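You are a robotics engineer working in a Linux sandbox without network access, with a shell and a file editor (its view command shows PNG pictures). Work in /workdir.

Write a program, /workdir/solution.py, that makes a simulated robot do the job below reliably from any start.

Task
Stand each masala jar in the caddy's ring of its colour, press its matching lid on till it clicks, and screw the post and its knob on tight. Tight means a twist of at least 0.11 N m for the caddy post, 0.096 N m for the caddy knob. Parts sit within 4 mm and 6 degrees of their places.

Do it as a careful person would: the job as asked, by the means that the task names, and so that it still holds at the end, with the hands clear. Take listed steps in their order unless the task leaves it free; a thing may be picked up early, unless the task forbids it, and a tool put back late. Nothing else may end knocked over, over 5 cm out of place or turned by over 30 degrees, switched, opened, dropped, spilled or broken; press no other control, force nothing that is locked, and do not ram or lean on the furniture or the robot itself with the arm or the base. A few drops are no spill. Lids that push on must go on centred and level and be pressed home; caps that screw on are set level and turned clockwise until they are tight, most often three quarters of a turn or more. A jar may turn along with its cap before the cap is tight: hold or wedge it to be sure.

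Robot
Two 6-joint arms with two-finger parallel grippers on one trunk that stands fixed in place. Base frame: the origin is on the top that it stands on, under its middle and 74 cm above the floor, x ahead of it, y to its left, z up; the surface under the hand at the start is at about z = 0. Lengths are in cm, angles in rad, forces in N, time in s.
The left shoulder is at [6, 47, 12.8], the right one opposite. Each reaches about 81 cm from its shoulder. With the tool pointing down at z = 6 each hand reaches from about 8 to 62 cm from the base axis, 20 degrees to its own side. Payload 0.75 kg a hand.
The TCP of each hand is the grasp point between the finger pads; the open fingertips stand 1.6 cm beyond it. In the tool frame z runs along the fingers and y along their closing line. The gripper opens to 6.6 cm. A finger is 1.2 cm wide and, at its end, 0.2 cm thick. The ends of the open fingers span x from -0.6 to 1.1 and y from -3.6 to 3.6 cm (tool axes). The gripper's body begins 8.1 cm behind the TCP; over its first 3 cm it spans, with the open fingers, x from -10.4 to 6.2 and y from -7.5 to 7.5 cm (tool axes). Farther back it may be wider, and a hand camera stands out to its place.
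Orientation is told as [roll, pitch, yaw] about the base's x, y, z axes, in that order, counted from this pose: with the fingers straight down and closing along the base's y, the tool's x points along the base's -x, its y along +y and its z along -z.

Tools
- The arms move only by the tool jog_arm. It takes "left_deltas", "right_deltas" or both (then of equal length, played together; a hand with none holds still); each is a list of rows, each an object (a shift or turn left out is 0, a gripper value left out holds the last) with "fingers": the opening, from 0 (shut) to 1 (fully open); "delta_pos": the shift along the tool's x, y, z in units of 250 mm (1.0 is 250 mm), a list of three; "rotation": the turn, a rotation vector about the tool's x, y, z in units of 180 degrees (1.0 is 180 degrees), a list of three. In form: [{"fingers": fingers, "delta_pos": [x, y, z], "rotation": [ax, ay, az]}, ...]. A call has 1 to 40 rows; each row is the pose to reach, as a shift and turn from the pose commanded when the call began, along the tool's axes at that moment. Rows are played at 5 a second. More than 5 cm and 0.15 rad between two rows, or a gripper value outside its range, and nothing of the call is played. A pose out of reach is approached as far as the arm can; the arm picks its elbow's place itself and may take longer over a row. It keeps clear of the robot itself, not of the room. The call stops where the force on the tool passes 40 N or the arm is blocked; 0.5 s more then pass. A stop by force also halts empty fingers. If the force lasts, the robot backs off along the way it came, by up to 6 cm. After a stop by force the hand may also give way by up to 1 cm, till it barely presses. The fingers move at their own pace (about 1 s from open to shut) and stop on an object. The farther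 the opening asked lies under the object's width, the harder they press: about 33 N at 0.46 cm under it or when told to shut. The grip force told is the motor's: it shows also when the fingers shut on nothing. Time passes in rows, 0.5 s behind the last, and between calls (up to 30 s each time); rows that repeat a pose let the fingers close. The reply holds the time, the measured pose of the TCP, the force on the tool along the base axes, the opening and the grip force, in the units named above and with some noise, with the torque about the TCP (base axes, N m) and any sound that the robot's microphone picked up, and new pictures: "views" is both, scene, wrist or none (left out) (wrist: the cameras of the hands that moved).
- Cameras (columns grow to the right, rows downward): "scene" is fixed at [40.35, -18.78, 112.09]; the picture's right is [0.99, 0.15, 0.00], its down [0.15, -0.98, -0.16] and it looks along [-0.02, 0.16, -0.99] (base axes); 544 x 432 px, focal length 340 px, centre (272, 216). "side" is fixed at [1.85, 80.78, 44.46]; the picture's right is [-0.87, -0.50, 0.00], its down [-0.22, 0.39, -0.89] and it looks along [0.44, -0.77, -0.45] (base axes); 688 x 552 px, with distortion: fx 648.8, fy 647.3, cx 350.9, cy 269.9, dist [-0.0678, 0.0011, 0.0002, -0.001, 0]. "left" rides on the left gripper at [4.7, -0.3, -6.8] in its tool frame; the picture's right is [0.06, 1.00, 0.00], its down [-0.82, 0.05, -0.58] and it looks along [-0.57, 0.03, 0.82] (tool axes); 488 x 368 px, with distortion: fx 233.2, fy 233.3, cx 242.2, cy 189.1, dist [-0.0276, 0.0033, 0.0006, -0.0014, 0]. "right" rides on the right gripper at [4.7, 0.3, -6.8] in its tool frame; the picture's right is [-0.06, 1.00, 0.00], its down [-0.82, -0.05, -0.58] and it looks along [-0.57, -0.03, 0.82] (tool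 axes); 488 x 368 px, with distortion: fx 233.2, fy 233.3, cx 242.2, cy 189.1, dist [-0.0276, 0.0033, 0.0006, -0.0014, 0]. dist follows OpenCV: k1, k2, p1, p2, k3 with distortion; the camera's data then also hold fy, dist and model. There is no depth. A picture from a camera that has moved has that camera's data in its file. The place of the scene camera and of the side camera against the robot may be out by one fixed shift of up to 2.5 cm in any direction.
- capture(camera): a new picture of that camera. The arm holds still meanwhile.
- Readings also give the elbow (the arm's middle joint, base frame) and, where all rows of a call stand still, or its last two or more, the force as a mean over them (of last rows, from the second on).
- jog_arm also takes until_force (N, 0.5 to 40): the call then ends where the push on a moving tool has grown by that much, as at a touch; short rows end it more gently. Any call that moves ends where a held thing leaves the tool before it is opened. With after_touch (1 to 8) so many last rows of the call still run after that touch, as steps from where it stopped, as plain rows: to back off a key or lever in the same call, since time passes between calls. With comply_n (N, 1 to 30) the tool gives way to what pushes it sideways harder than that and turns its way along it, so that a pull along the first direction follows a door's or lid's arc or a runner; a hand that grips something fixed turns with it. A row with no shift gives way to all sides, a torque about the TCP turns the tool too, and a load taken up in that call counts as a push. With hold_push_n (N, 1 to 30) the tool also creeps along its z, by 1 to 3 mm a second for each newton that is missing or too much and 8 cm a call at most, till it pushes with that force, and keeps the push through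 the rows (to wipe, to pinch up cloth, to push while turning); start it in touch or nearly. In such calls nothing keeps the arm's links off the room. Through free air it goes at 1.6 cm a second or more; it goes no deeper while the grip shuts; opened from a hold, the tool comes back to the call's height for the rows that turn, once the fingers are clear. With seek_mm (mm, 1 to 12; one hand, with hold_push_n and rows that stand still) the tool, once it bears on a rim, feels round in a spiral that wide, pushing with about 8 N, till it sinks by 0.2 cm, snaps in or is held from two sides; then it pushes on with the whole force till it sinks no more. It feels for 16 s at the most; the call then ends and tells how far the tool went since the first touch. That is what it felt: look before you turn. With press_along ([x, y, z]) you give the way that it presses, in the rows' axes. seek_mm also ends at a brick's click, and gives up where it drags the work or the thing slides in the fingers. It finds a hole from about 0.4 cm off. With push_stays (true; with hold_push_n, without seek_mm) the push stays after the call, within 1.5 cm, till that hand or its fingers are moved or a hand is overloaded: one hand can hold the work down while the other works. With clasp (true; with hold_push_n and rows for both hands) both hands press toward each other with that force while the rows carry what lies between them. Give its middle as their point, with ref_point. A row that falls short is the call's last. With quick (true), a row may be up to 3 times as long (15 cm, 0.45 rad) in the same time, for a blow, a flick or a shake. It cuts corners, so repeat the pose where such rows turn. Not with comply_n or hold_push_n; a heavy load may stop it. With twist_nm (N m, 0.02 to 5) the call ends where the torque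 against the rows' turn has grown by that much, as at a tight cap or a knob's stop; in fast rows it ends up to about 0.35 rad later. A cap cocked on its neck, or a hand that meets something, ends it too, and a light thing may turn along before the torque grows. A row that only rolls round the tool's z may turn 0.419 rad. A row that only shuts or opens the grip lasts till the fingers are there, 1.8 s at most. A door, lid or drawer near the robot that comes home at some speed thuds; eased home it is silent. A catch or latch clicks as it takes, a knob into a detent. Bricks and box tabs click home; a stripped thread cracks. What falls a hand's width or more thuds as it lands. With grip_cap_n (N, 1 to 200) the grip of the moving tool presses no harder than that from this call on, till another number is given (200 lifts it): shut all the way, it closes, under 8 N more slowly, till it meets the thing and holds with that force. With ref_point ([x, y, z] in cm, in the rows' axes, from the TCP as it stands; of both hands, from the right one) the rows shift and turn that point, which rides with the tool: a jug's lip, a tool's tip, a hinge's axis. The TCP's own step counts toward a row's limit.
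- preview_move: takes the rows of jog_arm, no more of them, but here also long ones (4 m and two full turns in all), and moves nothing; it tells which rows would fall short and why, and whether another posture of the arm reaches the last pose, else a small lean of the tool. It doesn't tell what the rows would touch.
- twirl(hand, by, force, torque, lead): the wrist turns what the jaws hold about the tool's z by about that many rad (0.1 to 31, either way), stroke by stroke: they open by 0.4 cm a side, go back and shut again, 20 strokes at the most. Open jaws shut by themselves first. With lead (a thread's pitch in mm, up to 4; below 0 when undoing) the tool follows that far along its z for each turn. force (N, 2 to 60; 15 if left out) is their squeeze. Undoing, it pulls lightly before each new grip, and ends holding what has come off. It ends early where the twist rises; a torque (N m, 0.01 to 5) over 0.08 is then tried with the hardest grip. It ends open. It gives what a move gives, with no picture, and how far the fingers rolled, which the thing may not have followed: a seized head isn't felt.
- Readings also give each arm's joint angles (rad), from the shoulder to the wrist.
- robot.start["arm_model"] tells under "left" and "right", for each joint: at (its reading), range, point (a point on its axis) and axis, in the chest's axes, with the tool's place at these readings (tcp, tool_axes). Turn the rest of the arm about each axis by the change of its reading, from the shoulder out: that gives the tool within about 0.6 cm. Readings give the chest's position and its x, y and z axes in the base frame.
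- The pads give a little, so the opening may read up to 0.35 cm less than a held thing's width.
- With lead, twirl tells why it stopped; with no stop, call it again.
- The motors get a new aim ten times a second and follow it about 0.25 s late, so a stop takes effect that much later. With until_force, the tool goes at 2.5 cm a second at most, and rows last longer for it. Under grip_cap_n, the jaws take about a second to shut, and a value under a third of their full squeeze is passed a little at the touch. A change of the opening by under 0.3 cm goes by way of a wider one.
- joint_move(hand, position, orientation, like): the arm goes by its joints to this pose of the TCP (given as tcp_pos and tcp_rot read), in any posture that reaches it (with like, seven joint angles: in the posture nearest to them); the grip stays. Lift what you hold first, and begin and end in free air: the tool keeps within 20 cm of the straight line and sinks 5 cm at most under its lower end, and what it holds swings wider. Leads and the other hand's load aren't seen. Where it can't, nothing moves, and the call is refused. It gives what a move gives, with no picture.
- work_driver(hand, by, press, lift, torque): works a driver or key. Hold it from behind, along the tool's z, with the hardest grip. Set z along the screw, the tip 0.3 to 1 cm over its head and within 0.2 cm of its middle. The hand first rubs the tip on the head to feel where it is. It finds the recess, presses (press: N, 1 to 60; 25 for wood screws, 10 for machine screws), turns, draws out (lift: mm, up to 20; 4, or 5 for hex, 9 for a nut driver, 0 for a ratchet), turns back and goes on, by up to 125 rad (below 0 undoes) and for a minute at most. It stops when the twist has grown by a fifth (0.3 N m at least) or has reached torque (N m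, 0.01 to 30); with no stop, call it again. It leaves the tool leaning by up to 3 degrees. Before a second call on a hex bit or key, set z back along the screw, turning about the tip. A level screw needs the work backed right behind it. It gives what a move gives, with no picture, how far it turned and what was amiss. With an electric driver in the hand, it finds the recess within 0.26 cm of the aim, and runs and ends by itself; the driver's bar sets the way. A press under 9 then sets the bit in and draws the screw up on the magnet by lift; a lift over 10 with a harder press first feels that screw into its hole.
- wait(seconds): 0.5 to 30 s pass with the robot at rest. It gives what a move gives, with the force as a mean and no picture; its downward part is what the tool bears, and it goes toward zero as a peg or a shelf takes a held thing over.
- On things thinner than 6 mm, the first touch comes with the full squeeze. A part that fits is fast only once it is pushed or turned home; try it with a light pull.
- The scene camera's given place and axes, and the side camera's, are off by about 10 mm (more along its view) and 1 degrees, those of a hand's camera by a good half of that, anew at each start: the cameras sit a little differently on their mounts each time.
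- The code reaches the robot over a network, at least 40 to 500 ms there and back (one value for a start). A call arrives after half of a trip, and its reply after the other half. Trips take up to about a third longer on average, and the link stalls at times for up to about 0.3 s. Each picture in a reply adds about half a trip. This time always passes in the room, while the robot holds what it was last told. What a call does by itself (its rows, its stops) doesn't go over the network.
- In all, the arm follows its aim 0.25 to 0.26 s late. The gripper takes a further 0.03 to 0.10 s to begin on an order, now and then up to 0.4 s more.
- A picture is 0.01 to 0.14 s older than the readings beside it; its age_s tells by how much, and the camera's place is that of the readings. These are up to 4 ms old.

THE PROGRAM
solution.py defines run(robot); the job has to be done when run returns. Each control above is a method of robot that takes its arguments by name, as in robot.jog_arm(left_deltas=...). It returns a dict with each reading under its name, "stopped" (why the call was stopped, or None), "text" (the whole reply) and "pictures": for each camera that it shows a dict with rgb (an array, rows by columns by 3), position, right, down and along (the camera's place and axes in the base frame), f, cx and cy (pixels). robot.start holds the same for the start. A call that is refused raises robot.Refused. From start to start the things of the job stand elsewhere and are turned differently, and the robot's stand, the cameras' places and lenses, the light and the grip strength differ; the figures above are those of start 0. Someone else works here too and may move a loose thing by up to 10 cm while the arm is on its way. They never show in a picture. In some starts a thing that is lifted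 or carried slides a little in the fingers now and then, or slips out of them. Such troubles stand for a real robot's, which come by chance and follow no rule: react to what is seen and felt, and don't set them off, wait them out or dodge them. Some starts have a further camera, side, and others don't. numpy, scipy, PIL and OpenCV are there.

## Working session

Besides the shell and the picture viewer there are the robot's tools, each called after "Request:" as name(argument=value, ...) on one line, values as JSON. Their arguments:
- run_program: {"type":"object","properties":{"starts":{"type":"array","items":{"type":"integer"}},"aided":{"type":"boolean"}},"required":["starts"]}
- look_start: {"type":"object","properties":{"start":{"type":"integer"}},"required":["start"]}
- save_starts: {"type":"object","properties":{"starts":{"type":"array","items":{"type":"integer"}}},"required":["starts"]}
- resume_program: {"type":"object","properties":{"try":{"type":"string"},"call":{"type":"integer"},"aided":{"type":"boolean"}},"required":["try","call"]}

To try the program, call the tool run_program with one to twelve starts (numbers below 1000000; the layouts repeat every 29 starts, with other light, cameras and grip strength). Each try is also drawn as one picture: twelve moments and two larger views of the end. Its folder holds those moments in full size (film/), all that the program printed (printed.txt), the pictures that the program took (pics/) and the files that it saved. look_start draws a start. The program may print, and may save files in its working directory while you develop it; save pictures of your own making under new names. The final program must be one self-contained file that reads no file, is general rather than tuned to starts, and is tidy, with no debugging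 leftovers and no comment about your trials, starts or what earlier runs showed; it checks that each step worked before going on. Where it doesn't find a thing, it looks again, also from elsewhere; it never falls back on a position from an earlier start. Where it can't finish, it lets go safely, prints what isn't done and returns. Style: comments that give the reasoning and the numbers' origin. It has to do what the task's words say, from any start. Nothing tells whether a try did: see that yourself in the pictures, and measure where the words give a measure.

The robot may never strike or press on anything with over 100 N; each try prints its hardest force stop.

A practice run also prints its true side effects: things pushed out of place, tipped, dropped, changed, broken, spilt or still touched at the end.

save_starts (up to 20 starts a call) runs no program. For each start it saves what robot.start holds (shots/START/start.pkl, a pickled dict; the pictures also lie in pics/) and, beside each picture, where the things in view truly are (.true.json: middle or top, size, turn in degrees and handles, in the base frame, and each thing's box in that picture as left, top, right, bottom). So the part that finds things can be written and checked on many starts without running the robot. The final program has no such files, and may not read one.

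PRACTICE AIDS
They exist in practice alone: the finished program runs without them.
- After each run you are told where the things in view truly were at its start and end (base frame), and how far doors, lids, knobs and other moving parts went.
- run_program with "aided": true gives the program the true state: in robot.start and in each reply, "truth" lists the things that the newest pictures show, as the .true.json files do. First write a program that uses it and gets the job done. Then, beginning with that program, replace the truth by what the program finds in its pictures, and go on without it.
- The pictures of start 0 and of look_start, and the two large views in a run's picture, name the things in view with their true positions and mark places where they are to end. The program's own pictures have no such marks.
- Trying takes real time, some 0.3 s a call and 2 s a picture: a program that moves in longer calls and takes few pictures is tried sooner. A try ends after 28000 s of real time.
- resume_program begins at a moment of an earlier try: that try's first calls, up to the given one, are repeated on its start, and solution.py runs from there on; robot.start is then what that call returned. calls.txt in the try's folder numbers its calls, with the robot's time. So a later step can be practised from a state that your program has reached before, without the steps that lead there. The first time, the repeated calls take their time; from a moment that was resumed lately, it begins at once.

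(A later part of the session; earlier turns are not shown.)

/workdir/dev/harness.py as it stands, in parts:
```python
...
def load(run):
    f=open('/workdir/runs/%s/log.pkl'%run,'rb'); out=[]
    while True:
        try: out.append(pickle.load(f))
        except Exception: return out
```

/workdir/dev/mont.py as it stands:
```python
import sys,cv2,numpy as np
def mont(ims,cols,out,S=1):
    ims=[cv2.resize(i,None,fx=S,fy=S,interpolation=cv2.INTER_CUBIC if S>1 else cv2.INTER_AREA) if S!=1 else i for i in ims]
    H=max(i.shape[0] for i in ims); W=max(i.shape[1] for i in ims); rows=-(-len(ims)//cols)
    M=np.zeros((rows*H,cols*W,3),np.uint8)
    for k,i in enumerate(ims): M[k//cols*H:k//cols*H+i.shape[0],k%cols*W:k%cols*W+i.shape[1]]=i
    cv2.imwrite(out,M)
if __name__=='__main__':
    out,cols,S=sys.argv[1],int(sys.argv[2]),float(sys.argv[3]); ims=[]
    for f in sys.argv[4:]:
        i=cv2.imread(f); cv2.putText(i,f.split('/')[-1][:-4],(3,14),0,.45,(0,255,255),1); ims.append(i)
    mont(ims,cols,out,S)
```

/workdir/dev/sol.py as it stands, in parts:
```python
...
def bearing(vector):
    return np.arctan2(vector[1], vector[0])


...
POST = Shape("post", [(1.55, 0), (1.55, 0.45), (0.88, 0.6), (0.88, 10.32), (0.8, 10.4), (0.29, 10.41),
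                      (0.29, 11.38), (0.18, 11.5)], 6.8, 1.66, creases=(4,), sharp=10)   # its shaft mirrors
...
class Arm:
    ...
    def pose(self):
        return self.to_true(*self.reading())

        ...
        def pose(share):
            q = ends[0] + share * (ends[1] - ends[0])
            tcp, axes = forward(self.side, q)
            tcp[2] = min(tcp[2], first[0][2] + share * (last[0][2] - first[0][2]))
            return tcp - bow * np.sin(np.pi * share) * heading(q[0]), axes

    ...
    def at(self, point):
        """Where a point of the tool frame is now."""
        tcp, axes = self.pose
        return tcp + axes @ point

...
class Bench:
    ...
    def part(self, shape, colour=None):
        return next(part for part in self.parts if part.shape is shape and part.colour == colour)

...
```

```bash
cd /workdir && cat src/b_view.py src/c_shape.py
```

```text
# ---------------------------------------------------------------- pictures

# Three edges of a finger's silhouette as the hand camera sees them, each from its first to its
# second point: tool x, y beyond half the opening, tool z.  Triangulated from several openings.
FINGER_EDGES = np.array([[[1.31, 1.33, -0.98], [0.82, 0.135, 1.59]],
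                         [[0.62, -0.01, 1.62], [-0.10, -0.01, 1.64]],
                         [[-0.35, 0.04, 1.17], [-2.65, 0.68, -5.05]]])


def finger_outline(opening):
    """Points along both fingers' silhouettes, and tangents, in the tool frame."""
    points, tangents = [], []
    for mirror in (-1, 1):
        for (first, last), count in zip(FINGER_EDGES + [0, opening / 2, 0], (14, 6, 20)):
            points.append(np.linspace(first, last, count) * [1, mirror, 1])
            tangents.append(np.tile((last - first) * [1, mirror, 1] * mirror, (count, 1)))
    return np.vstack(points), np.vstack(tangents)


class View:
    """A picture with the place and axes of its camera."""

    def __init__(self, picture):
        self.rgb = np.ascontiguousarray(picture["rgb"])
        self.eye = np.array(picture["position"], float)
        self.axes = Rotation.from_matrix(np.array(
            [picture["right"], picture["down"], picture["along"]], float).T).as_matrix()
        self.focal = np.array([picture["f"], picture.get("fy", picture["f"])])
        self.middle = np.array([picture["cx"], picture["cy"]]) - 0.5   # pixel centres are whole
        self.lens = np.array(picture.get("dist", np.zeros(5)), float)
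        lab = cv2.cvtColor(self.rgb.astype(np.float32) / 255, cv2.COLOR_RGB2Lab)
        self.lab = lab * np.float32([1.0, 1.5, 1.5])   # colour counts more than shading
        self.clear = np.zeros(self.rgb.shape[:2], np.float32)
        self.clear[4:-4, 4:-4] = 1

    def pixels(self, local):
        """Where points given in the camera's own frame show in the picture."""
        depth = np.maximum(local[..., 2], 1e-3)
        x, y = np.clip(local[..., 0] / depth, -3, 3), np.clip(local[..., 1] / depth, -3, 3)
        r2 = np.minimum(x * x + y * y, 4)
        k1, k2, p1, p2, _ = self.lens
        gain = 1 + r2 * (k1 + r2 * k2)
        return np.stack([x * gain + 2 * p1 * x * y + p2 * (r2 + 2 * x * x),
                         y * gain + 2 * p2 * x * y + p1 * (r2 + 2 * y * y)], -1) * self.focal + self.middle

    def project(self, points):
        return self.pixels((points - self.eye) @ self.axes)

    def normals(self, points, tangents):
        """Pixels of outline points and the outline's unit normals there."""
        at = self.project(points)
        along = self.project(points + 0.01 * tangents) - at
        along /= np.linalg.norm(along, axis=-1, keepdims=True) + 1e-12
        return at, np.stack([along[..., 1], -along[..., 0]], -1)

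    def mask_fingers(self, tcp, axes, opening):
        """Leave out the fingers and all that lies outward of them, with a margin of 4 px."""
        for mirror in (-1, 1):
            edges = (FINGER_EDGES + [0, opening / 2, 0]) * [1, mirror, 1]
            corners = self.project(tcp + edges.reshape(-1, 3) @ axes.T)
            far = 600 * np.array([mirror, 0])
            foot = 3 * corners[-1] - 2 * corners[-2]
            tip = [corners[2, 0], corners[1, 1] - 2]
            polygon = np.int32([corners[0] + far, *corners[:2], tip, *corners[2:], foot, foot + far])
            cv2.fillPoly(self.clear, [polygon], 0)
            cv2.polylines(self.clear, [polygon], True, 0, 7)


def sample(image, at):
    """Bilinear samples of an image at an array of pixels; zero outside it."""
    flat = at.reshape(-1, 2).astype(np.float32)
    padded = np.zeros((len(flat) // 1024 + 1, 1024, 2), np.float32)   # remap takes no long rows
    padded.reshape(-1, 2)[:len(flat)] = flat
    values = cv2.remap(image, padded, None, cv2.INTER_LINEAR)
    return values.reshape((-1,) + image.shape[2:])[:len(flat)].reshape(at.shape[:-1] + image.shape[2:])


def seen_colour(views, points):
    """Median RGB at some points of the room."""
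    pixels = []
    for view in views:
        at = view.project(points)
        pixels.append(sample(view.rgb, at)[sample(view.clear, at) > 0.5])
    return np.median(np.vstack(pixels), 0) if sum(map(len, pixels)) else np.ones(3)


def find_edges(view, at, normals, window, least=2.5):
    """The strongest edge near each pixel, sought along its normal: pixels and which were found."""
    steps = np.arange(-window - 1, window + 1.01, 0.5)
    across = at[:, None] + normals[:, None] * steps[:, None]
    profile = sample(view.lab, across)
    slope = np.linalg.norm(profile[:, 2:] - profile[:, :-2], axis=2)
    steps = steps[1:-1]
    peak = (slope[:, 1:-1] >= slope[:, :-2]) & (slope[:, 1:-1] > slope[:, 2:])
    peak &= sample(view.clear, across[:, 2:-2]) > 0.5
    merit = peak * np.sqrt(slope[:, 1:-1]) * np.exp(-0.5 * (steps[1:-1] / (0.8 * window)) ** 2)
    rows, best = np.arange(len(at)), merit.argmax(1) + 1
    before, top, after = slope[rows, best - 1], slope[rows, best], slope[rows, best + 1]
    shift = steps[best] + 0.25 * (before - after) / np.minimum(before - 2 * top + after, -1e-6)
    found = (merit.max(1) > 0) & (top > least)
    return at + normals * np.where(found, shift, 0)[:, None], found


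def climb(score, spread, rounds=7, tries=500):
    """Maximise score(rows of parameters) by random search that narrows on the best so far."""
    generator = np.random.default_rng(0)
    best, spread = np.zeros(len(spread)), np.array(spread, float)
    for _ in range(rounds):
        rows = best + generator.normal(size=(tries, len(spread))) * spread
        rows[0] = best
        scores = score(rows)
        best, spread = rows[scores.argmax()], spread * 0.6
    return best, scores.max()


class Fit:
    """A model's pose as found in pictures, with the edge pixels that bear it out."""

    def __init__(self, place, axes):
        self.place, self.axes = np.array(place, float), axes
        self.matches = []    # per view: model points, their edge pixels, normals
        self.support = 0.0   # share of the visible outline that lies on an edge
        self.count = 0
        self.spread = np.full(6, np.inf)


WIDE = (12, 10, 8, 6, 5, 4, 3, 2, 2)   # search windows, in px, for a rough first guess


def fit_outline(views, outline, place, axes, slack, windows=(5, 4, 3, 2, 2), hidden=None):
    """Move a model till its outline lies on the pictures' edges.

    outline(eye) gives points and tangents in the model's frame.  slack holds the standard
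    deviations of the first guess: three shifts and three turns, along the base axes.
    """
    slack = np.maximum(np.array(slack, float), 1e-5)
    change = np.zeros(6)
    fit = Fit(place, axes)
    for window in windows:
        fit.matches, visible = [], 0
        for view in views:
            points, tangents = outline(fit.axes.T @ (view.eye - fit.place))
            world = fit.place + points @ fit.axes.T
            at, normals = view.normals(world, tangents @ fit.axes.T)
            shown = sample(view.clear, at) > 0.5
            if hidden is not None:
                shown &= ~hidden(view.eye, world)
            edge, found = find_edges(view, at, normals, window)
            found &= shown
            visible += shown.sum()
            fit.matches.append((points[found], edge[found], normals[found]))

        def misses(x):
            moved = turn(x[3:]) @ axes
            return np.concatenate([((view.project(place + x[:3] + points @ moved.T) - edge) * normals).sum(1)
                                   for view, (points, edge, normals) in zip(views, fit.matches)])

        miss = misses(change)
        slopes = np.array([(misses(change + step) - miss) / 1e-4 for step in np.eye(6) * 1e-4]).T
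        step, scale = np.zeros(6), max(0.5, window / 4)
        for _ in range(6):   # reweighted least squares, so that false edges count little
            weight = 1 / (scale ** 2 + (miss + slopes @ step) ** 2)
            stiffness = slopes.T @ (slopes * weight[:, None]) + np.diag(slack ** -2)
            step = -np.linalg.solve(stiffness, slopes.T @ (weight * miss) + change / slack ** 2)
        change += step
        fit.place, fit.axes = place + change[:3], turn(change[3:]) @ axes
    close = np.abs(misses(change)) < 0.8
    ends = np.cumsum([len(points) for points, _, _ in fit.matches])
    fit.matches = [tuple(part[keep] for part in match)
                   for match, keep in zip(fit.matches, np.split(close, ends[:-1]))]
    fit.count, fit.support = close.sum(), close.sum() / max(visible, 1)
    fit.spread = np.sqrt(np.diag(np.linalg.inv(stiffness)))
    return fit


# ---------------------------------------------------------------- the parts' shapes

class Shape:
    """A round part, given by its profile: (radius, height) from the foot up.

    It is pinched `pinch` above its foot, where the shut fingers read `width`.  From very close,
    its outline is to be trusted from the height `sharp` up.
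    """

    def __init__(self, name, profile, pinch=None, width=None, creases=(), sharp=-1):
        self.name, self.pinch, self.width, self.creases, self.sharp = name, pinch, width, creases, sharp
        self.r, self.z = np.array(profile, float).T
        self.radius, self.height = self.r.max(), self.z.max()
        self.tiers = [(r, z) for r, z in profile if not ((self.r >= r) & (self.z > z)).any()]
        # Outward normal of the underside, of each band between two circles, and of the top.
        normals = np.vstack([[0, -1], np.c_[np.diff(self.z), -np.diff(self.r)], [0, 1]])
        self.normals = normals / np.linalg.norm(normals, axis=1, keepdims=True)

    def blocks(self, eye, points, margin=0.0):
        """Which points the part hides from the eye; all in the part's own frame."""
        rays = eye - points
        rays /= np.linalg.norm(rays, axis=1, keepdims=True)
        span = self.radius + self.height / 2
        middle = np.maximum((([0, 0, self.height / 2] - points) * rays).sum(1), span + 0.2)
        walk = points[:, None] + rays[:, None] * (middle[:, None] + np.linspace(-span, span, 60))[..., None]
        radius = np.interp(walk[..., 2], self.z, self.r + margin, left=0, right=0)
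        return (np.hypot(walk[..., 0], walk[..., 1]) < radius).any(1)

    def outline(self, eye, spacing=0.3):
        """Points and tangents of the silhouette and the visible creases, seen from the eye."""
        distance, toward = max(np.hypot(eye[0], eye[1]), 1e-6), bearing(eye)
        points, tangents = [], []
        for i, (r, z) in enumerate(zip(self.r, self.z)):
            angle = np.linspace(0, 2 * np.pi, int(2 * np.pi * r / spacing) + 6, endpoint=False)
            below, above = (n_r * (distance * np.cos(angle - toward) - r) + n_z * (eye[2] - z) > 0
                            for n_r, n_z in self.normals[i:i + 2])
            (r0, z0), (r1, z1) = self.normals[i:i + 2]
            if r0 * z1 > z0 * r1:   # only a convex corner can be seen in silhouette
                angle = angle[below | above if i in self.creases else below != above]
                points.append(np.c_[r * np.cos(angle), r * np.sin(angle), np.full(len(angle), z)])
                tangents.append(np.c_[-np.sin(angle), np.cos(angle), np.zeros(len(angle))])
            grazing = (r - z1 / r1 * (eye[2] - z)) / distance if i + 1 < len(self.r) and r1 > 0.01 else 2
            if abs(grazing) < 1:
                for angle in toward + np.array([-1, 1]) * np.arccos(grazing):
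                    first, last = (self.r[k] * heading(angle) + self.z[k] * UP for k in (i, i + 1))
                    count = int(np.linalg.norm(last - first) / spacing) + 1
                    points.append(first + (np.arange(count)[:, None] + 0.5) / count * (last - first))
                    tangents.append(np.tile(last - first, (count, 1)))
        points, tangents = np.vstack(points), np.vstack(tangents)
        seen = ~self.blocks(eye, points, -0.04)
        return points[seen], tangents[seen]

    def sharp_outline(self, eye):
        points, tangents = self.outline(eye)
        return points[points[:, 2] > self.sharp], tangents[points[:, 2] > self.sharp]


# Profiles fitted to close pictures from several sides.
JAR = Shape("jar", [(2.53, 0), (2.87, 6.2), (2.8, 6.4)], 4.9, 5.43)
LID = Shape("lid", [(3.2, 0), (3.2, 0.52), (2.7, 0.98), (0.72, 1.4), (0.75, 2.0), (0.62, 2.4),
                    (0.33, 2.87), (0.1, 3.0)], 2.0, 1.38)
POST = Shape("post", [(1.55, 0), (1.55, 0.45), (0.88, 0.6), (0.88, 10.32), (0.8, 10.4), (0.29, 10.41),
                      (0.29, 11.38), (0.18, 11.5)], 6.8, 1.66, creases=(4,), sharp=10)   # its shaft mirrors
KNOB = Shape("knob", [(1.22, 0), (1.22, 1.6), (1.82, 1.62), (1.82, 2.95), (1.5, 3.3)], 2.1, 3.62)
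# The caddy is a round plate with eight rings and, in its middle, a hub that bears the post's stud.
PLATE = Shape("plate", [(12.5, 0), (12.5, 1.0)])
RING = Shape("ring", [(3.26, 0), (3.26, 1.8)], creases=(1,))
HUB = Shape("hub", [(1.95, 0), (1.62, 0.73), (0.28, 0.75), (0.28, 2.0)], creases=(1,))

# The rings follow each other counter-clockwise in this order; the numbers are OpenCV hues.
HUES = {"blue": 112, "red": 0, "white": None, "pink": 168,
        "green": 60, "orange": 13, "purple": 135, "yellow": 26}
COLOURS = list(HUES)
RINGS = 9.09 * np.array([heading(i * np.pi / 4) for i in range(8)])
RING_TOP = PLATE.height + RING.height


def circles(centres, radius, count):
    """Points and tangents of level circles."""
    spokes = np.array([heading(a) for a in np.linspace(0, 2 * np.pi, count, endpoint=False)])
    return ((centres[:, None] + radius * spokes).reshape(-1, 3),
            np.tile(np.cross(UP, spokes), (len(centres), 1)))


RING_OUTLINE = circles(RINGS + RING_TOP * UP, RING.radius, 48)


def colour_maps(view):
    """For each colour, how well every pixel matches it, from 0 to 1."""
    hue, saturation, value = cv2.split(cv2.cvtColor(view.rgb, cv2.COLOR_RGB2HSV).astype(np.float32))
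    maps = {}
    for colour, own in HUES.items():
        if own is None:
            match = np.clip((50 - saturation) / 20, 0, 1) * np.clip((value - 80) / 30, 0, 1)
        else:
            match = np.exp(-0.5 * (((hue - own + 90) % 180 - 90) / 5) ** 2) * (value > 30)
            match *= np.clip((saturation - (60 if colour in ("pink", "green", "purple") else 130)) / 40, 0, 1)
        maps[colour] = (match * view.clear).astype(np.float32)
    return maps


def ring_score(view, maps, places, axes, tops=(RING_TOP,) * 8):
    """How well the rings' colours show where each of many poses of the caddy would put them.

    tops are the heights of the rings, or of the jars or lids that fill them.
    """
    total = 0
    for colour, ring, top in zip(COLOURS, RINGS, tops):
        points = circles((ring + top * UP)[None], 2.7, 10)[0]
        world = places[:, None] + points @ np.swapaxes(axes, -1, -2)
        total = total + sample(maps[colour], view.project(world)).mean(1) * (0.3 if colour == "white" else 1)
    return total


def search_caddy(view, near, within, tops=(RING_TOP,) * 8):
    """The caddy's place and axes by its ring colours alone, and the score (up to 7.3)."""
    maps = colour_maps(view)
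    grid = np.mgrid[-within:within + 0.1:1.5, -within:within + 0.1:1.5, 0:1].reshape(3, -1).T + near
    best = (-1, None, None)
    for yaw in np.radians(np.arange(0, 360, 9)):
        scores = ring_score(view, maps, grid, about_z(yaw), tops)
        if scores.max() > best[0]:
            best = (scores.max(), grid[scores.argmax()], about_z(yaw))
    return best


def match_rings(view, place, axes):
    """The empty caddy's pose, free in all six ways, in the picture of an uncalibrated camera."""
    maps = {colour: cv2.GaussianBlur(m, (0, 0), 2) for colour, m in colour_maps(view).items()}
    x, _ = climb(lambda x: ring_score(view, maps, place + x[:, :3], turn(x[:, 3:]) @ axes),
                 [2, 2, 1, 0.05, 0.05, 0.1])
    return fit_outline([view], lambda eye: RING_OUTLINE, place + x[:3], turn(x[3:]) @ axes,
                       [2, 2, 2, 0.1, 0.1, 0.1], (10, 8, 8, 6, 6, 4, 4, 3, 2, 2))
```

```bash
cd /workdir && cat src/e_find.py src/f_bench.py; cat dev/watch.py; cat solution.py; cat dev/e.sh dev/build.sh dev/show.sh
```

```text
# ---------------------------------------------------------------- finding the parts

def edge_field(view):
    """Each pixel's edge direction as a doubled angle: near length 1 on a clear edge, 0 if plain."""
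    smooth = cv2.GaussianBlur(view.lab, (0, 0), 0.7)
    gx, gy = (cv2.Sobel(smooth, cv2.CV_32F, *order) / 8 for order in ((1, 0), (0, 1)))
    xx, yy, xy = (cv2.GaussianBlur((a * b).sum(2), (0, 0), 0.8) for a, b in ((gx, gx), (gy, gy), (gx, gy)))
    grain = 1.2   # Lab units per pixel; the wood's grain and the sensor's noise stay below it
    return np.dstack([(xx - yy) / (xx + yy + grain ** 2), 2 * xy / (xx + yy + grain ** 2), view.clear])


def outline_match(view, field, shape, places):
    """For a part standing at each place: its outline's summed match with the edges, and the
    visible share, both as fractions of the whole outline."""
    match, share = np.zeros((2, len(places)), np.float32)
    away = view.eye - places
    band = np.round(np.hypot(away[:, 0], away[:, 1]) / 2)   # one outline serves 2 cm of distance
    shown = sample(view.clear, view.project(places + shape.height / 2 * UP)) > 0.5
    shown &= (np.linalg.norm(away, axis=1) < 58) & (-away @ view.axes[:, 2] > 4)
    for ring in np.unique(band[shown]):
        chosen = shown & (band == ring)
        points, tangents = shape.outline(np.array([2 * ring + 0.1, 0, away[0, 2]]), 0.55)
        tangents /= np.linalg.norm(tangents, axis=1, keepdims=True)
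        facing = turn(np.arctan2(away[chosen, 1], away[chosen, 0])[:, None] * UP)
        to_camera = (np.swapaxes(facing, 1, 2) @ view.axes).astype(np.float32)
        local = np.float32(points) @ to_camera - np.float32(away[chosen] @ view.axes)[:, None]
        along = np.float32(tangents) @ to_camera
        dx, dy = (along[..., i] * local[..., 2] - along[..., 2] * local[..., i] for i in (0, 1))
        cos, sin, clear = np.moveaxis(sample(field, view.pixels(local)), -1, 0)
        agreement = (cos * (dy * dy - dx * dx) - sin * 2 * dx * dy) / (dx * dx + dy * dy + 1e-9)
        match[chosen], share[chosen] = (agreement * clear).mean(1), clear.mean(1)
    return match, share


def scan(views, shapes, low, high):
    """Parts that stand on the table between two corners: (score, shape, place), best first.

    All views vote on one grid.  Where two finds overlap, the better one stays.
    """
    pitch = min(view.eye[2] for view in views) / 90   # about 2.5 px
    grid = np.moveaxis(np.mgrid[low[0]:high[0]:pitch, low[1]:high[1]:pitch, 0.2:1], 0, -1)[:, :, 0]
    fields, finds = [edge_field(view) for view in views], []
    for shape in shapes:
        votes, weight = 0, 0.25   # a place seen only in part, or once, counts for less
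        for view, field in zip(views, fields):
            match, share = (m.reshape(grid.shape[:2]) for m in outline_match(view, field, shape, grid.reshape(-1, 3)))
            votes, weight = votes + cv2.dilate(match, np.ones((3, 3))), weight + share
        score = cv2.GaussianBlur(votes / weight, (0, 0), 0.8)
        peaks = (score >= cv2.dilate(score, np.ones((9, 9)))) & (score > 0.2)
        finds += [(value, shape, place) for value, place in zip(score[peaks], grid[peaks])]
    kept = []
    for value, shape, place in sorted(finds, key=lambda find: -find[0]):
        if all(apart(place, other) > 0.9 * (shape.radius + rival.radius) for _, rival, other in kept):
            kept.append((value, shape, place))
    return kept


def fit_close(view, shape, place):
    """A standing part in a view from between the fingers, where a guess that is 4 mm off already
    lies beyond the search windows."""
    best = max((fit_outline([view], shape.sharp_outline, place + shift, LEVEL, [0.2, 0.2, 0.2, 0, 0, 0], WIDE)
                for shift in np.mgrid[-1:2, -1:2, -1:2].reshape(3, -1).T * 0.35), key=lambda fit: fit.support)
    return fit_outline([view], shape.outline, best.place, LEVEL, [0.1, 0.1, 0.1, 0, 0, 0], (3, 2, 2))


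def colour_misses(views, white, shape, place, axes=LEVEL):
    """How far a part's colour is from each of the eight, on a wheel of hue with white in its middle."""
    inside = np.vstack([circles(z * UP[None], 0.7 * np.interp(z, shape.z, shape.r), 12)[0]
                        for z in np.linspace(0.1, 0.9, 7) * shape.height])
    rgb = seen_colour(views, place + inside @ axes.T) / white
    hue, saturation, _ = cv2.cvtColor(np.float32(rgb / rgb.max())[None, None], cv2.COLOR_RGB2HSV)[0, 0]
    wheel = [0 if own is None else (0.8 if colour == "pink" else 1) * np.exp(2j * np.radians(own))
             for colour, own in HUES.items()]
    return np.abs(min(saturation / 0.47, 1) * np.exp(1j * np.radians(hue)) - np.array(wheel))


# ---------------------------------------------------------------- the bench, and room to move

class Part:
    """One of the 18 parts: where its foot was last seen, and its seat in the caddy's frame."""

    def __init__(self, shape, colour=None):
        self.shape, self.colour = shape, colour
        self.name = f"{colour} {shape.name}" if colour else shape.name
        self.place, self.axes = None, LEVEL
        self.seat = None   # measured once it is mounted


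def hand_points(opening):
    """Corners of the fingers and of the gripper's body in the tool frame, each with a radius."""
    points = []
    for mirror in (-1, 1):
        # A finger widens and thickens from its tip up: x from, x to, thickness, z.
        for x0, x1, thickness, z in [(-0.3, 0.8, 0.14, 1.62), (-0.6, 1.1, 0.75, 0.3), (-1.1, 1.35, 1.35, -1),
                                     (-2, 2, 2.4, -3.3), (-2.7, 2.7, 3, -5.5)]:
            points += [(x, mirror * (opening / 2 + thickness), z, 0) for x in (x0, x1)]
        # The rail, the camera on the +x side and the block on the -x side.
        points += [(x, mirror * y, z, 0.7) for x, y, z in [
            (3, 7.5, -8.1), (-3, 7.5, -8.1), (0, 7.5, -11), (3, 4, -8.1), (-3, 4, -8.1), (3, 1, -8.1),
            (6.2, 1.2, -6.2), (-7, 2.5, -10), (-10.4, 2.5, -9.5), (-12, 2.5, -14)]]
    return np.array(points + [(0, 0, -HAND, 5)])


class Bench:
    """What stands round the arms."""

    def __init__(self, middle):
        self.middle = middle   # the caddy starts in the table's middle, with the card behind it
        self.caddy = middle
        self.parts = ([Part(shape, colour) for shape in (JAR, LID) for colour in COLOURS]
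                      + [Part(POST), Part(KNOB)])

    def part(self, shape, colour=None):
        return next(part for part in self.parts if part.shape is shape and part.colour == colour)

    def furniture_room(self, points):
        """Distance to the walls at the table's right and back edges, and to the instruction card,
        which leans back by 35 degrees."""
        x, y, z = np.moveaxis(points - self.middle, -1, 0)
        card = np.maximum.reduce([np.abs(y) - 22, 0.82 * (13 - x) + 0.57 * z, z - 25])
        return np.minimum.reduce([62.5 + y, 34 - x, card])

    def is_table(self, place):
        """Whether a loose part could stand there."""
        return (self.furniture_room(place) > 0 and place[1] < self.middle[1] + 63 and apart(place, self.caddy) > PLATE.radius + 1
                and apart(place, UP) > 6 and all(apart(place, s) > 11 for s in SHOULDER.values()))

    def room(self, points, radii, skip, doubt=0.0):
        """Least distance of balls (along the last axis) from everything but the part `skip`.

        Round things count as upright cylinders, loose ones `doubt` wider than they are.
        """
        posts = [(0, 0, 2.5, 200), (0, 0, 5.5, 6), (*self.caddy[:2], PLATE.radius + doubt, RING_TOP)]
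        posts += [(*s[:2], r, top) for s in SHOULDER.values() for r, top in [(10.5, 2.5), (6, 18)]]
        posts += [(*part.place[:2], r + doubt, part.place[2] + z) for part in self.parts
                  if part is not skip and part.place is not None for r, z in part.shape.tiers]
        posts = np.array(posts)
        gaps = np.maximum(apart(points[..., None, :], posts) - posts[:, 2], points[..., 2:] - posts[:, 3])
        return (np.minimum(gaps.min(-1), self.furniture_room(points)) - radii).min(-1)

    def elbow_room(self, arm, poses):
        """For each pose, the room round the elbow, whose housing stands out 7.3 cm.  It swings
        back toward the wall when the hand comes near its shoulder."""
        joints = [inverse(arm.side, *pose) for pose in poses]
        return self.furniture_room(np.array(
            [arm.shoulder + about_z(q[0]) @ about_y(q[1] + CRANK)[:, 2] * UPPER_ARM for q in joints])) - 7.3

    def arm_room(self, arm, poses, opening, skip, doubt=0.0, load=np.zeros((0, 4))):
        """For each pose, the room round the hand, what it carries and the elbow."""
        balls = np.vstack([hand_points(opening), load])
        points = np.array([tcp + balls[:, :3] @ axes.T for tcp, axes in poses])
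        return np.minimum(self.room(points, balls[:, 3], skip, doubt), self.elbow_room(arm, poses))

    def free_spot(self, part):
        """Where both arms reach and a part can wait: the bare strip in front of the caddy."""
        spots = np.mgrid[11:26, -10:11, 0:1].reshape(3, -1).T + self.middle * [0, 1, 0]
        room = self.room(spots[:, None] + UP, part.shape.radius, part)
        farther = np.max([apart(spots, shoulder) for shoulder in SHOULDER.values()], 0)
        return spots[np.argmax(np.minimum(room, 4) + 0.15 * np.minimum(room, 9) - 0.15 * farther)]


# ---------------------------------------------------------------- how to hold a part

LEANS = np.array([-0.45, -0.3, -0.15, 0, 0.07, 0.15, 0.25, 0.35, 0.45, 0.55])


def pinch_point(shape):
    """The tool frame's point that goes to a part's axis: the middle of the pads' tips, or the
    wrist's own axis for a part that is to be screwed."""
    return np.array([0.0 if shape in (POST, KNOB) else 0.25, 0, 1.2])


def grip_pose(shape, place, axes):
    return place + shape.pinch * UP - axes @ pinch_point(shape), axes


def look_pose(shape, place, axes):
    """From where a part is measured before it is gripped: just above it, and 6 cm back."""
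    return grip_pose(shape, place + (shape.height - shape.pinch + 1.4) * UP - 6 * axes[:, 2], axes)


def gape(shape):
    """The opening with which the fingers go round a part."""
    return min(shape.width + 1.8, OPEN)


def grips(bench, arm, part, place, rise):
    """For each of LEANS, the cost of the best yaw to hold the part at a place, and that yaw.

    The tool leans about the closing line only, so that both pads meet the part at one height.
    The hand must be able to rise straight up from there by `rise`.
    """
    yaws = bearing(place - arm.shoulder) + np.radians(np.arange(-140, 141, 10))
    costs = np.full((len(LEANS), len(yaws)), np.inf)
    for i, lean in enumerate(LEANS):
        for j, yaw in enumerate(yaws):
            tcp, axes = grip_pose(part.shape, place, tool_axes(yaw, lean))
            poses = [(tcp, axes), (tcp + rise * UP, axes)]
            stretch, q = arm.stretch(*poses[1]), np.array([inverse(arm.side, *pose) for pose in poses])
            if stretch < 0 and ((q > JOINT_LOW + 0.12) & (q < JOINT_HIGH - 0.12)).all():
                room = min(bench.arm_room(arm, poses, gape(part.shape), part).min(),
                           bench.arm_room(arm, [look_pose(part.shape, place, axes)], OPEN, part)[0])
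                costs[i, j] = (4 * lean ** 2 + 0.12 * q[0, 5] ** 2 + 0.15 * max(stretch + 2, 0) ** 2
                               + 2 * max(1.5 - room, 0) ** 2 + 20 * max(0.4 - room, 0))
    return costs.min(1), yaws[costs.argmin(1)]
"""Development wrappers: log calls, fits and steps, draw overlays, write checkpoints."""
from harness import *
import sol, traceback
from sol import *
from dv import draw
STATE={}
def log(*a): print(*a,file=STATE['f'],flush=True)
def truth_of(part,p):
    T=[t for t in STATE['rec'].truth or [] if t['name'].endswith(part.shape.name)]
    if not T: return ''
    t=min(T,key=lambda t:apart(np.array(t['centre']),p)); return 'true %s tilt %s'%(t['centre'],t['tilt'])
def install(rec):
    STATE['rec']=rec; STATE['f']=open('detail.txt','w')
    if STATE.get('done'): return
    STATE['done']=True
    fo=sol.fit_outline
    def fit(views,outline,place,axes,slack,*a,**k):
        f=fo(views,outline,place,axes,slack,*a,**k); who=sys._getframe(1).f_code.co_name
        if who not in('match_rings','match_fingers','fit','<genexpr>'):
            n=STATE['rec'].n; log('  [%d] fit %s: d %s turn %s sup %.2f n %d sd %s'%(n,who,f.place-place,np.degrees(turn_vector(f.axes@np.array(axes).T)),f.support,f.count,(10*f.spread[:3])))
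            v=views[0]; P=f.place+outline(f.axes.T@(v.eye-f.place))[0]@f.axes.T
            key=(n,id(v.rgb)); im=STATE['im'] if STATE.get('key')==key else None
            im=draw(v,P,2,(0,255,255) if who!='measure_caddy' else (255,255,0),im); STATE['key'],STATE['im']=key,im
            os.makedirs('ov',exist_ok=True); cv2.imwrite('ov/%03d.jpg'%n,im)
        return f
    sol.fit_outline=fit
    st=sol.Arm.steer
    def steer(self,point,goal,axes,**k):
        r=st(self,point,goal,axes,**k); m=self.at(point)-goal
        if m[2]<-50: m[2]+=99
        u=heading(bearing(goal-self.shoulder)); h=[l for l in self.reply['text'].split('\n') if 'heard' in l]
        log('  [%d] steer r %.2f t %.2f z %.2f ang %.3f F %s'%(STATE['rec'].n,m@u,m@np.cross(UP,u),m[2],np.linalg.norm(turn_vector(axes@self.pose[1].T)),self.reply[self.side+'_force']),*h)
        return r
    sol.Arm.steer=steer
    def wrapm(name):
        f=getattr(sol.Job,name)
        def g(self,*a,**k):
            rec=STATE['rec']; rec.tag=name
            log('[%d t=%s] %s'%(rec.n,max(x.reply['t'] for x in self.arms),name),*[getattr(x,'name',getattr(x,'side','')) for x in a])
            if name=='trip': pickle.dump(self,open('state_%d.pkl'%rec.n,'wb'))
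            try: r=f(self,*a,**k)
            except Trouble as e:
                log('  TROUBLE in',name,e); raise
            if name=='plan': log('  plan',r[0].side,'lean %.2f yaws %.2f %.2f'%r[1:4],'from',a[0].place,'wait',r[4])
            if name=='pick' and r: log('  width',a[0].opening,'grip',a[0].reply[a[0].side+'_grip_force'])
            if name=='check_seat': log('  seat off',a[1].seat-self.seat_of(a[1]),'tilt %.1f'%np.degrees(tilt(a[1].axes)),truth_of(a[1],a[1].place))
            return r
        setattr(sol.Job,name,g)
    bo=sol.Job.bring_over
    def bring(self,arm,*a,**k):
        r=bo(self,arm,*a,**k); T=STATE['rec'].truth or []; sh=arm.load.shape
        c=[t for t in T if 'caddy' in t['name']]
        if sh is LID and c:
            g=np.array(c[0]['centre'])+(r[0]-arm.caddy[0]); lid=min([t for t in T if t['name'].endswith('lid')] or c,key=lambda t:apart(np.array(t['centre']),g)); jar=min([t for t in T if t['name'].endswith('jar')] or c,key=lambda t:apart(np.array(t['centre']),g))
            e=[x for x in STATE['seen'] if x[0]==arm.side][-1]
            log('  true lid-jar',np.array(lid['centre'])-jar['centre'],'thought',e[1]-r[0],'tilt',lid['tilt'])
        return r
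    sol.Job.bring_over=bring
    ml=sol.Job.measure_load; STATE['seen']=[]
    def mload(self,arm,*a,**k):
        f0,a0=arm.foot,arm.load_axes
        r=ml(self,arm,*a,**k); STATE['seen'].append((arm.side,r[1])); n=STATE['rec'].n; v=a[0]
        log('  [%d] load: d %s turn %s'%(n,arm.foot-f0,np.degrees(turn_vector(arm.load_axes@a0.T))),'foot',arm.foot,'at',r[1])
        im=draw(v,r[1]+r[0].outline(r[2].T@(v.eye-r[1]))[0]@r[2].T,2,(255,0,255)); STATE['key'],STATE['im']=(n,id(v.rgb)),im
        os.makedirs('ov',exist_ok=True); cv2.imwrite('ov/%03d.jpg'%n,im)
        return r
    sol.Job.measure_load=mload
    for n in ('trip','plan','pick','put_down','bring_over','stand_jar','press_lid','find_thread','screw','check_seat','search','recover','find_caddy'):
        if hasattr(sol.Job,n): wrapm(n)
sol.Shape.__reduce__=lambda s:(shape_named,(s.name,))
def shape_named(n): return getattr(sol,n.upper())
def resume(robot,run,n):
    rec,job=restore(robot,run,n); job.robot=rec
    for a in job.arms: a.robot=rec; a.clicked=False; a.picture=getattr(a,"picture",None)
    install(rec); return rec,job
import sys; sys.path.insert(0,'/workdir/dev')
from watch import *
def run(robot):
    rec=Rec(robot); install(rec); job=Job(rec); job.get_ready()
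    for part in job.order()[-2:]:
        for k in range(4):
            if part.seat is None: job.trip(part)
    job.use(None)
#!/bin/bash
cd /workdir; PYTHONPATH=dev:$PYTHONPATH python3 -c "from ed import *; import sys; exec(sys.stdin.read())" && bash dev/build.sh
#!/bin/bash
cat /workdir/src/[a-z]_*.py > /workdir/dev/sol.py
#!/bin/bash
cut -c1-170 /workdir/runs/$1/detail.txt | grep -v -E "fit (spot|pick)|\] pick |trip|t=.*plan|width" | sed 's/turn \[[^]]*\]//; s/sd \[.*//' | awk '/bring_over/{on=1} /plan /{on=0;print} on||/TROUBLE/'
```

```bash
cd /workdir && tail -8 runs/028_start8/calls.txt | cut -c1-260; ls runs/028_start8 runs/028_start8/ov | head -80; rm -f /tmp/m.png; python3 dev/mont.py /tmp/m.png 2 0.8 runs/028_start8/ov/107.jpg runs/028_start8/ov/114.jpg runs/028_start5/ov/102.jpg runs/028_start5/ov/127.jpg
```

```text
107 256.9 s jog_arm
108 257.9 s jog_arm
109 259.0 s jog_arm
110 259.9 s jog_arm
111 260.7 s jog_arm
112 261.6 s jog_arm
113 262.4 s jog_arm
114 263.7 s jog_arm
runs/028_start8:
calls.txt
detail.txt
film
film.png
log.pkl
ov
pics
printed.txt
replies.txt
solution.py
state_27.pkl
state_84.pkl
state_97.pkl

runs/028_start8/ov:
028.jpg
030.jpg
034.jpg
036.jpg
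043.jpg
047.jpg
054.jpg
060.jpg
067.jpg
076.jpg
084.jpg
086.jpg
088.jpg
092.jpg
097.jpg
099.jpg
101.jpg
105.jpg
107.jpg
114.jpg
```

View /tmp/m.png

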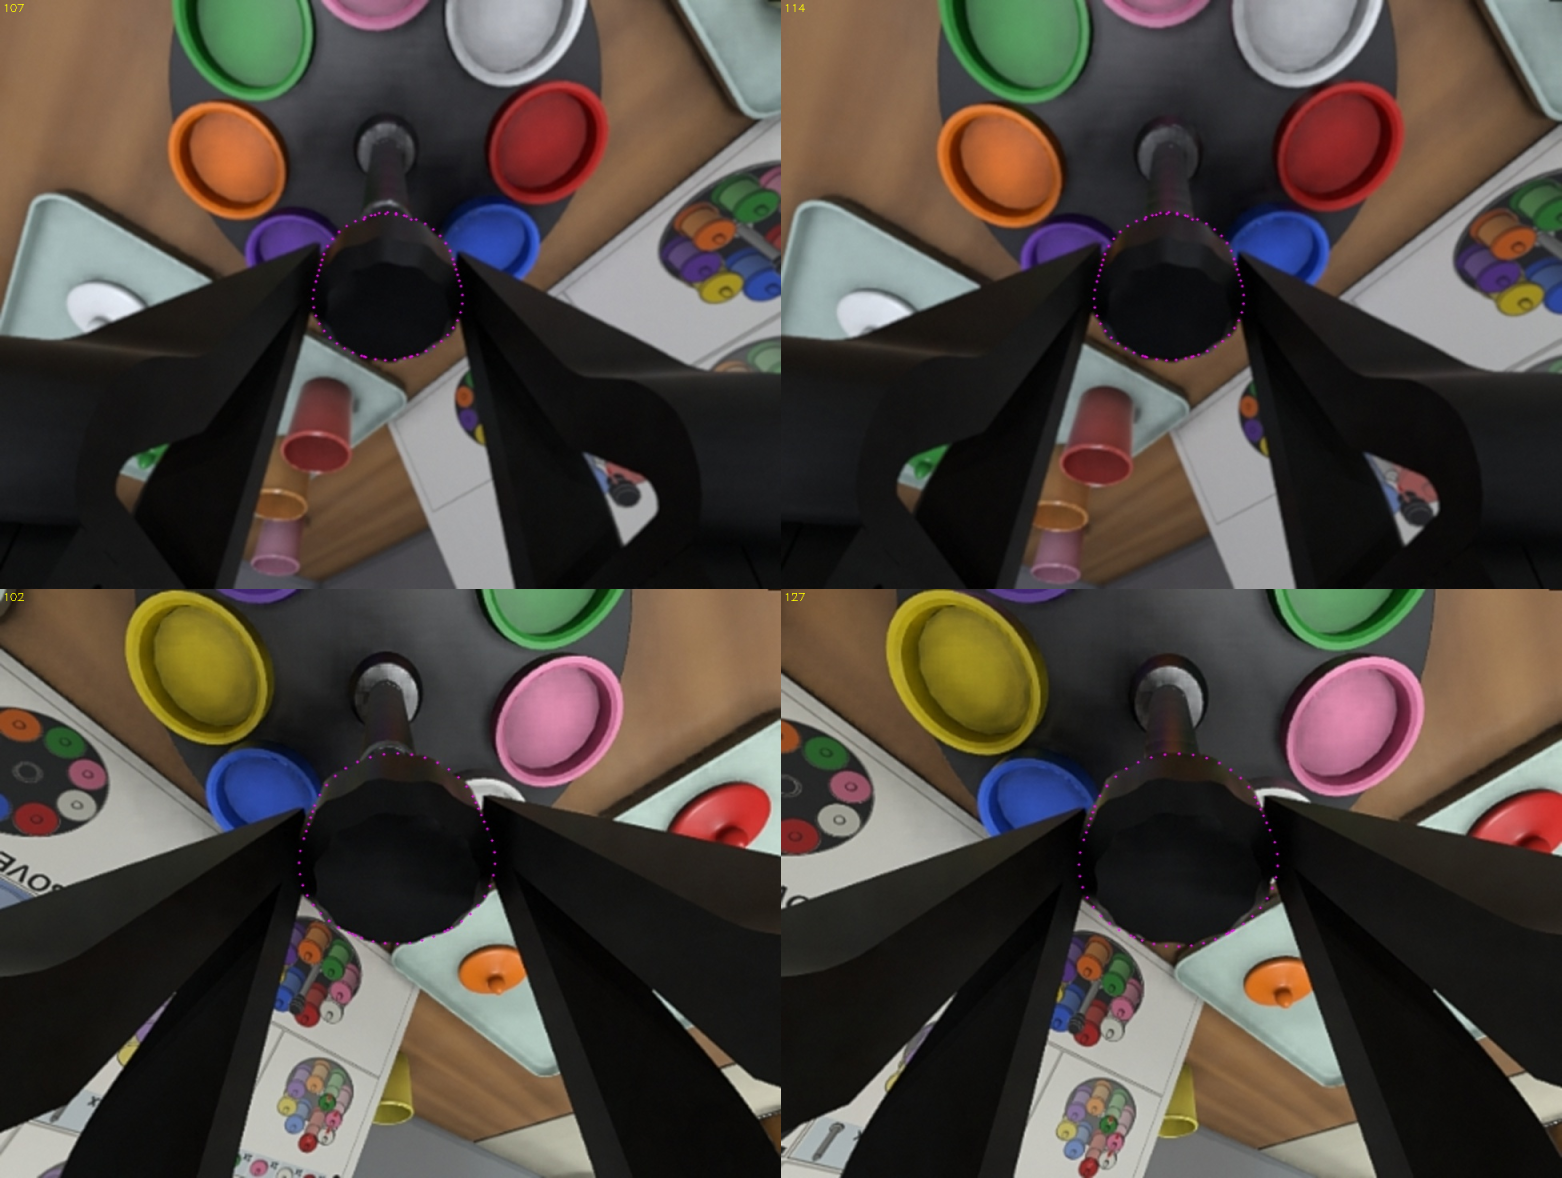

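```bash
cd /workdir && cat dev/harness.py; cat > dev/t21.py <<'EOF'
from watch import *
for run,a,b,st in [('028_start8',105,114,97),('028_start5',100,127,93)]:
    L=load(run); 
    job=pickle.load(open(f'/workdir/runs/{run}/state_{st}.pkl','rb'))
    print(type(L),len(L))
    side='left' if '8' in run[-1] else 'right'
    arm=[x for x in job.arms if x.side==side][0]
    print('caddy',arm.caddy[0],'post seat',job.bench.part(POST).seat, job.bench.part(POST).place)
    for e in L:
        pass
    print(L[5].keys() if hasattr(L[5],'keys') else L[5])
    break
EOF
python3 dev/t21.py; grep -n "knob\|post" runs/028_start8/printed.txt | head; cat runs/028_start8/printed.txt | head -40
```

```text
import sys,os,pickle,time,copy
sys.path.insert(0,'/workdir/dev')
import numpy as np, sol
np.set_printoptions(precision=2,suppress=True,linewidth=200)
class Rec:
    """robot proxy: counts and logs the calls"""
    def __init__(s,robot,n=0):
        s._r=robot; s.start=robot.start; s.Refused=robot.Refused; s.n=n; s.tag=''; s.f=open('log.pkl','wb'); s.tx=open('replies.txt','w'); s.dump('start',{},robot.start); s.truth=robot.start.get('truth')
    def dump(s,name,kw,r):
        e=dict(r); e.update(call=name,kw=kw,tag=s.tag,n=s.n); pickle.dump(e,s.f); s.f.flush()
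        k={a:(len(b) if a.endswith('deltas') else b) for a,b in kw.items()}
        h='left' if 'left_deltas' in kw or kw.get('hand')=='left' else 'right'
        extra=[l for l in r['text'].split('\n') if not l.startswith(('left_','right_','chest','t:','left joints','right joints'))] if name!='start' else []
        s.tx.write('%d t=%s %s %s %s | %s %s F%s T%s w%s g%s | %s\n'%(s.n,r.get('t'),s.tag,name,k,r.get(h+'_tcp_pos'),r.get(h+'_tcp_rot'),r.get(h+'_force'),r.get(h+'_ft_torque'),r.get(h+'_width'),r.get(h+'_grip_force'),' / '.join(extra))); s.tx.flush()
    def __getattr__(s,name):
        if name.startswith('__'): raise AttributeError(name)
        f=getattr(s._r,name)
        def call(**kw):
            s.n+=1; r=f(**kw); s.dump(name,kw,r); s.truth=r.get('truth') or s.truth; return r
        return call
    def __reduce__(s): return (str,('robot',))
def checkpoint(rec,state,name=''):
    pickle.dump(state,open('state_%d.pkl'%rec.n,'wb')); print('checkpoint',rec.n,name,flush=True)
def restore(robot,run,n):
    return Rec(robot,n),pickle.load(open('/workdir/runs/%s/state_%d.pkl'%(run,n),'rb'))
def load(run):
    f=open('/workdir/runs/%s/log.pkl'%run,'rb'); out=[]
    while True:
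        try: out.append(pickle.load(f))
        except Exception: return out
<class 'list'> 115
caddy [36.504  3.294 -0.064] post seat [0.004 0.024 1.79 ] [36.509  3.318  1.839]
dict_keys(['stopped', 'text', 't', 'left_tcp_pos', 'left_tcp_rot', 'left_force', 'left_mean force', 'left_ft_torque', 'left_width', 'left_grip_force', 'left_joint angles', 'left_elbow', 'right_tcp_pos', 'right_tcp_rot', 'right_force', 'right_mean force', 'right_ft_torque', 'right_width', 'right_grip_force', 'right_joint angles', 'right_elbow', "left joints allow a turn about the tool's z of", 'chest position', 'chest axes', 'pictures', 'call', 'kw', 'tag', 'n'])
30:sol.Trouble: the knob did not find its stud
2.4 False 0.031 [36.57   3.086  2.135] [-4.0, 5.0, -1.6]
[0]
7.4 False 0.072 [36.543  3.219  2.006] [1.9, -1.0, 2.7]
[0]
12.2 False 0.003 [36.416  3.298  1.963] [-1.5, 2.0, 0.8]
[0]
17.2 False 0.046 [36.413  3.297  1.864] [2.6, -5.1, 0.6]
[0]
19.2 True -0.133 [36.413  3.294  1.867] [-1.3, 1.3, -4.5]
[0.    0.134 0.025 0.148 0.221]
Traceback (most recent call last):
  File "solution.py", line 7, in run
    if part.seat is None: job.trip(part)
                          ~~~~~~~~^^^^^^
  File "/workdir/dev/watch.py", line 41, in g
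    try: r=f(self,*a,**k)
           ~^^^^^^^^^^^^^
  File "/workdir/dev/sol.py", line 1375, in trip
    self.screw(arm, goal, self.find_thread(arm, goal, axes), tool_axes(end_yaw, lean))
                          ~~~~~~~~~~~~~~~~^^^^^^^^^^^^^^^^^
  File "/workdir/dev/watch.py", line 41, in g
    try: r=f(self,*a,**k)
           ~^^^^^^^^^^^^^
  File "/workdir/dev/sol.py", line 1290, in find_thread
    raise Trouble(f"the {arm.load.name} did not find its stud")
sol.Trouble: the knob did not find its stud
```

```bash
cd /workdir && cat > dev/t21.py <<'EOF'
from watch import *
for run,a,b,st,side in [('028_start8',105,114,97,'left'),('028_start5',100,127,93,'right')]:
    L=load(run); 
    job=pickle.load(open(f'/workdir/runs/{run}/state_{st}.pkl','rb'))
    arm=[x for x in job.arms if x.side==side][0]
    print('caddy',arm.caddy[0],'post seat',job.bench.part(POST).seat, job.bench.part(POST).place)
    foot=np.array([-0.05,0,3.15]) if side=='left' else np.array([0.07,0,3.25])
    for e in L[a:b+1]:
        arm.reply=e
        print(e['n'],arm.at(foot),e[side+'_force'],e[side+'_ft_torque'],'tw %.3f'%arm.twist,'yaw %.2f'%bearing(arm.pose[1][:,1]),e[side+'_width'])
EOF
python3 dev/t21.py
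```

```text
caddy [36.504  3.294 -0.064] post seat [0.004 0.024 1.79 ] [36.509  3.318  1.839]
105 [36.995  2.563 16.344] [-4.9, 7.3, -2.6] [-0.1, -0.09, 0.01] tw 0.014 yaw 0.63 3.6
106 [36.524  3.227 14.208] [5.8, -9.0, 1.5] [0.08, 0.04, 0.02] tw 0.017 yaw 0.63 3.6
107 [36.569  3.232 14.205] [7.7, -9.9, 2.6] [0.09, 0.1, 0.03] tw 0.025 yaw 0.61 3.6
108 [36.559  3.292 13.754] [7.4, -10.3, 2.3] [0.13, 0.12, -0.01] tw -0.017 yaw 0.61 3.6
109 [36.559  3.292 13.774] [6.0, -9.5, 1.9] [0.12, 0.11, 0.01] tw 0.004 yaw 0.61 3.6
110 [36.549  3.293 13.794] [5.8, -9.1, 2.2] [0.07, 0.1, 0.01] tw 0.005 yaw 0.61 3.6
111 [36.404  3.28  13.262] [6.5, -10.3, 1.4] [0.1, 0.09, -0.03] tw -0.035 yaw 0.61 3.6
112 [36.467  3.264 12.84 ] [5.8, -10.1, 1.8] [0.13, 0.06, 0.0] tw -0.006 yaw 0.61 3.6
113 [36.465  3.247 12.832] [5.2, -7.4, 5.0] [0.21, 0.21, -0.02] tw -0.031 yaw 0.61 3.6
114 [36.468  3.232 12.832] [4.9, -7.5, 4.5] [0.12, 0.15, -0.01] tw -0.017 yaw 0.61 3.6
caddy [40.057 -1.943  0.058] post seat [ 0.005 -0.021  1.79 ] [40.06  -1.964  1.966]
100 [43.821 -6.345 16.177] [-6.7, -7.5, -3.2] [0.15, -0.09, -0.01] tw -0.006 yaw 2.50 3.65
101 [39.518 -2.568 15.747] [-5.7, -6.4, -4.2] [0.06, 0.02, 0.02] tw 0.018 yaw 2.51 3.65
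102 [40.028 -1.885 14.552] [-5.2, -5.7, -1.2] [0.14, -0.08, 0.02] tw 0.024 yaw 2.50 3.65
103 [40.052 -1.986 12.938] [5.3, 7.5, 6.9] [-0.3, 0.21, 0.0] tw -0.011 yaw 2.50 3.65
104 [40.09  -1.989 13.657] [-6.0, -7.2, -3.2] [0.04, -0.13, -0.03] tw -0.019 yaw 2.99 3.65
105 [40.1   -1.989 13.667] [-3.1, -4.0, -1.3] [0.03, -0.06, -0.05] tw -0.045 yaw 2.99 3.65
106 [40.053 -2.009 12.946] [4.9, 5.9, 9.1] [-0.28, 0.1, -0.03] tw -0.044 yaw 2.99 3.65
107 [40.078 -2.    12.943] [1.7, 1.3, 4.7] [-0.18, -0.17, -0.02] tw -0.009 yaw 2.50 3.65
108 [40.056 -1.99  12.947] [4.0, 5.9, 10.6] [-0.35, 0.03, 0.03] tw 0.031 yaw 2.49 3.65
109 [40.031 -1.932 12.969] [-5.5, -7.4, -1.0] [0.11, -0.11, -0.04] tw -0.029 yaw 2.99 3.65
110 [40.042 -1.92  12.957] [-7.1, -8.8, -0.2] [0.13, -0.12, -0.01] tw 0.002 yaw 2.99 3.65
111 [40.053 -1.914 12.948] [1.4, 1.2, 13.2] [-0.17, 0.18, 0.0] tw -0.017 yaw 2.99 3.65
112 [40.064 -1.94  12.937] [-0.2, -0.8, 13.4] [-0.35, -0.04, 0.04] tw 0.046 yaw 2.50 3.65
113 [40.066 -1.927 12.939] [0.8, 2.9, 14.0] [-0.34, 0.09, 0.05] tw 0.048 yaw 2.50 3.65
114 [40.039 -1.876 12.954] [-3.8, -3.9, 5.9] [-0.12, 0.14, -0.06] tw -0.073 yaw 2.98 3.65
115 [40.043 -1.89  12.966] [-5.8, -7.1, 3.5] [0.19, -0.08, -0.04] tw -0.029 yaw 3.00 3.65
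116 [40.055 -1.891 12.956] [0.5, 2.7, 15.2] [-0.04, 0.16, 0.03] tw 0.017 yaw 3.00 3.65
117 [40.076 -1.917 12.937] [-7.8, -9.6, 7.2] [0.16, -0.26, 0.03] tw 0.047 yaw 2.51 3.65
118 [40.069 -1.927 12.935] [-7.4, -8.8, 6.9] [0.24, -0.11, 0.03] tw 0.035 yaw 2.50 3.65
119 [40.041 -1.927 12.935] [-7.5, -7.8, 7.7] [0.08, 0.02, -0.03] tw -0.029 yaw 2.98 3.65
120 [40.031 -1.936 12.937] [3.3, 5.6, 15.0] [-0.14, 0.22, -0.06] tw -0.079 yaw 2.98 3.65
121 [40.084 -1.943 12.927] [-3.3, -0.8, 10.3] [0.06, 0.02, 0.04] tw 0.038 yaw 2.49 3.65
122 [40.079 -1.938 12.936] [-7.6, -8.3, 6.8] [0.18, -0.17, 0.06] tw 0.069 yaw 2.49 3.65
123 [40.061 -1.906 12.947] [-1.9, -1.4, 9.0] [-0.02, 0.1, -0.03] tw -0.038 yaw 2.98 3.65
124 [40.07  -1.906 12.937] [1.4, 3.7, 15.4] [-0.21, 0.21, -0.02] tw -0.040 yaw 2.99 3.65
125 [40.079 -1.938 12.936] [0.9, 3.3, 14.9] [-0.17, 0.0, 0.03] tw 0.031 yaw 2.49 3.65
126 [40.062 -1.955 12.916] [2.7, 6.6, 14.9] [-0.19, 0.14, 0.01] tw 0.002 yaw 2.49 3.65
127 [40.062 -1.955 12.916] [2.6, 4.5, 14.5] [-0.17, 0.1, 0.04] tw 0.035 yaw 2.49 3.65
```

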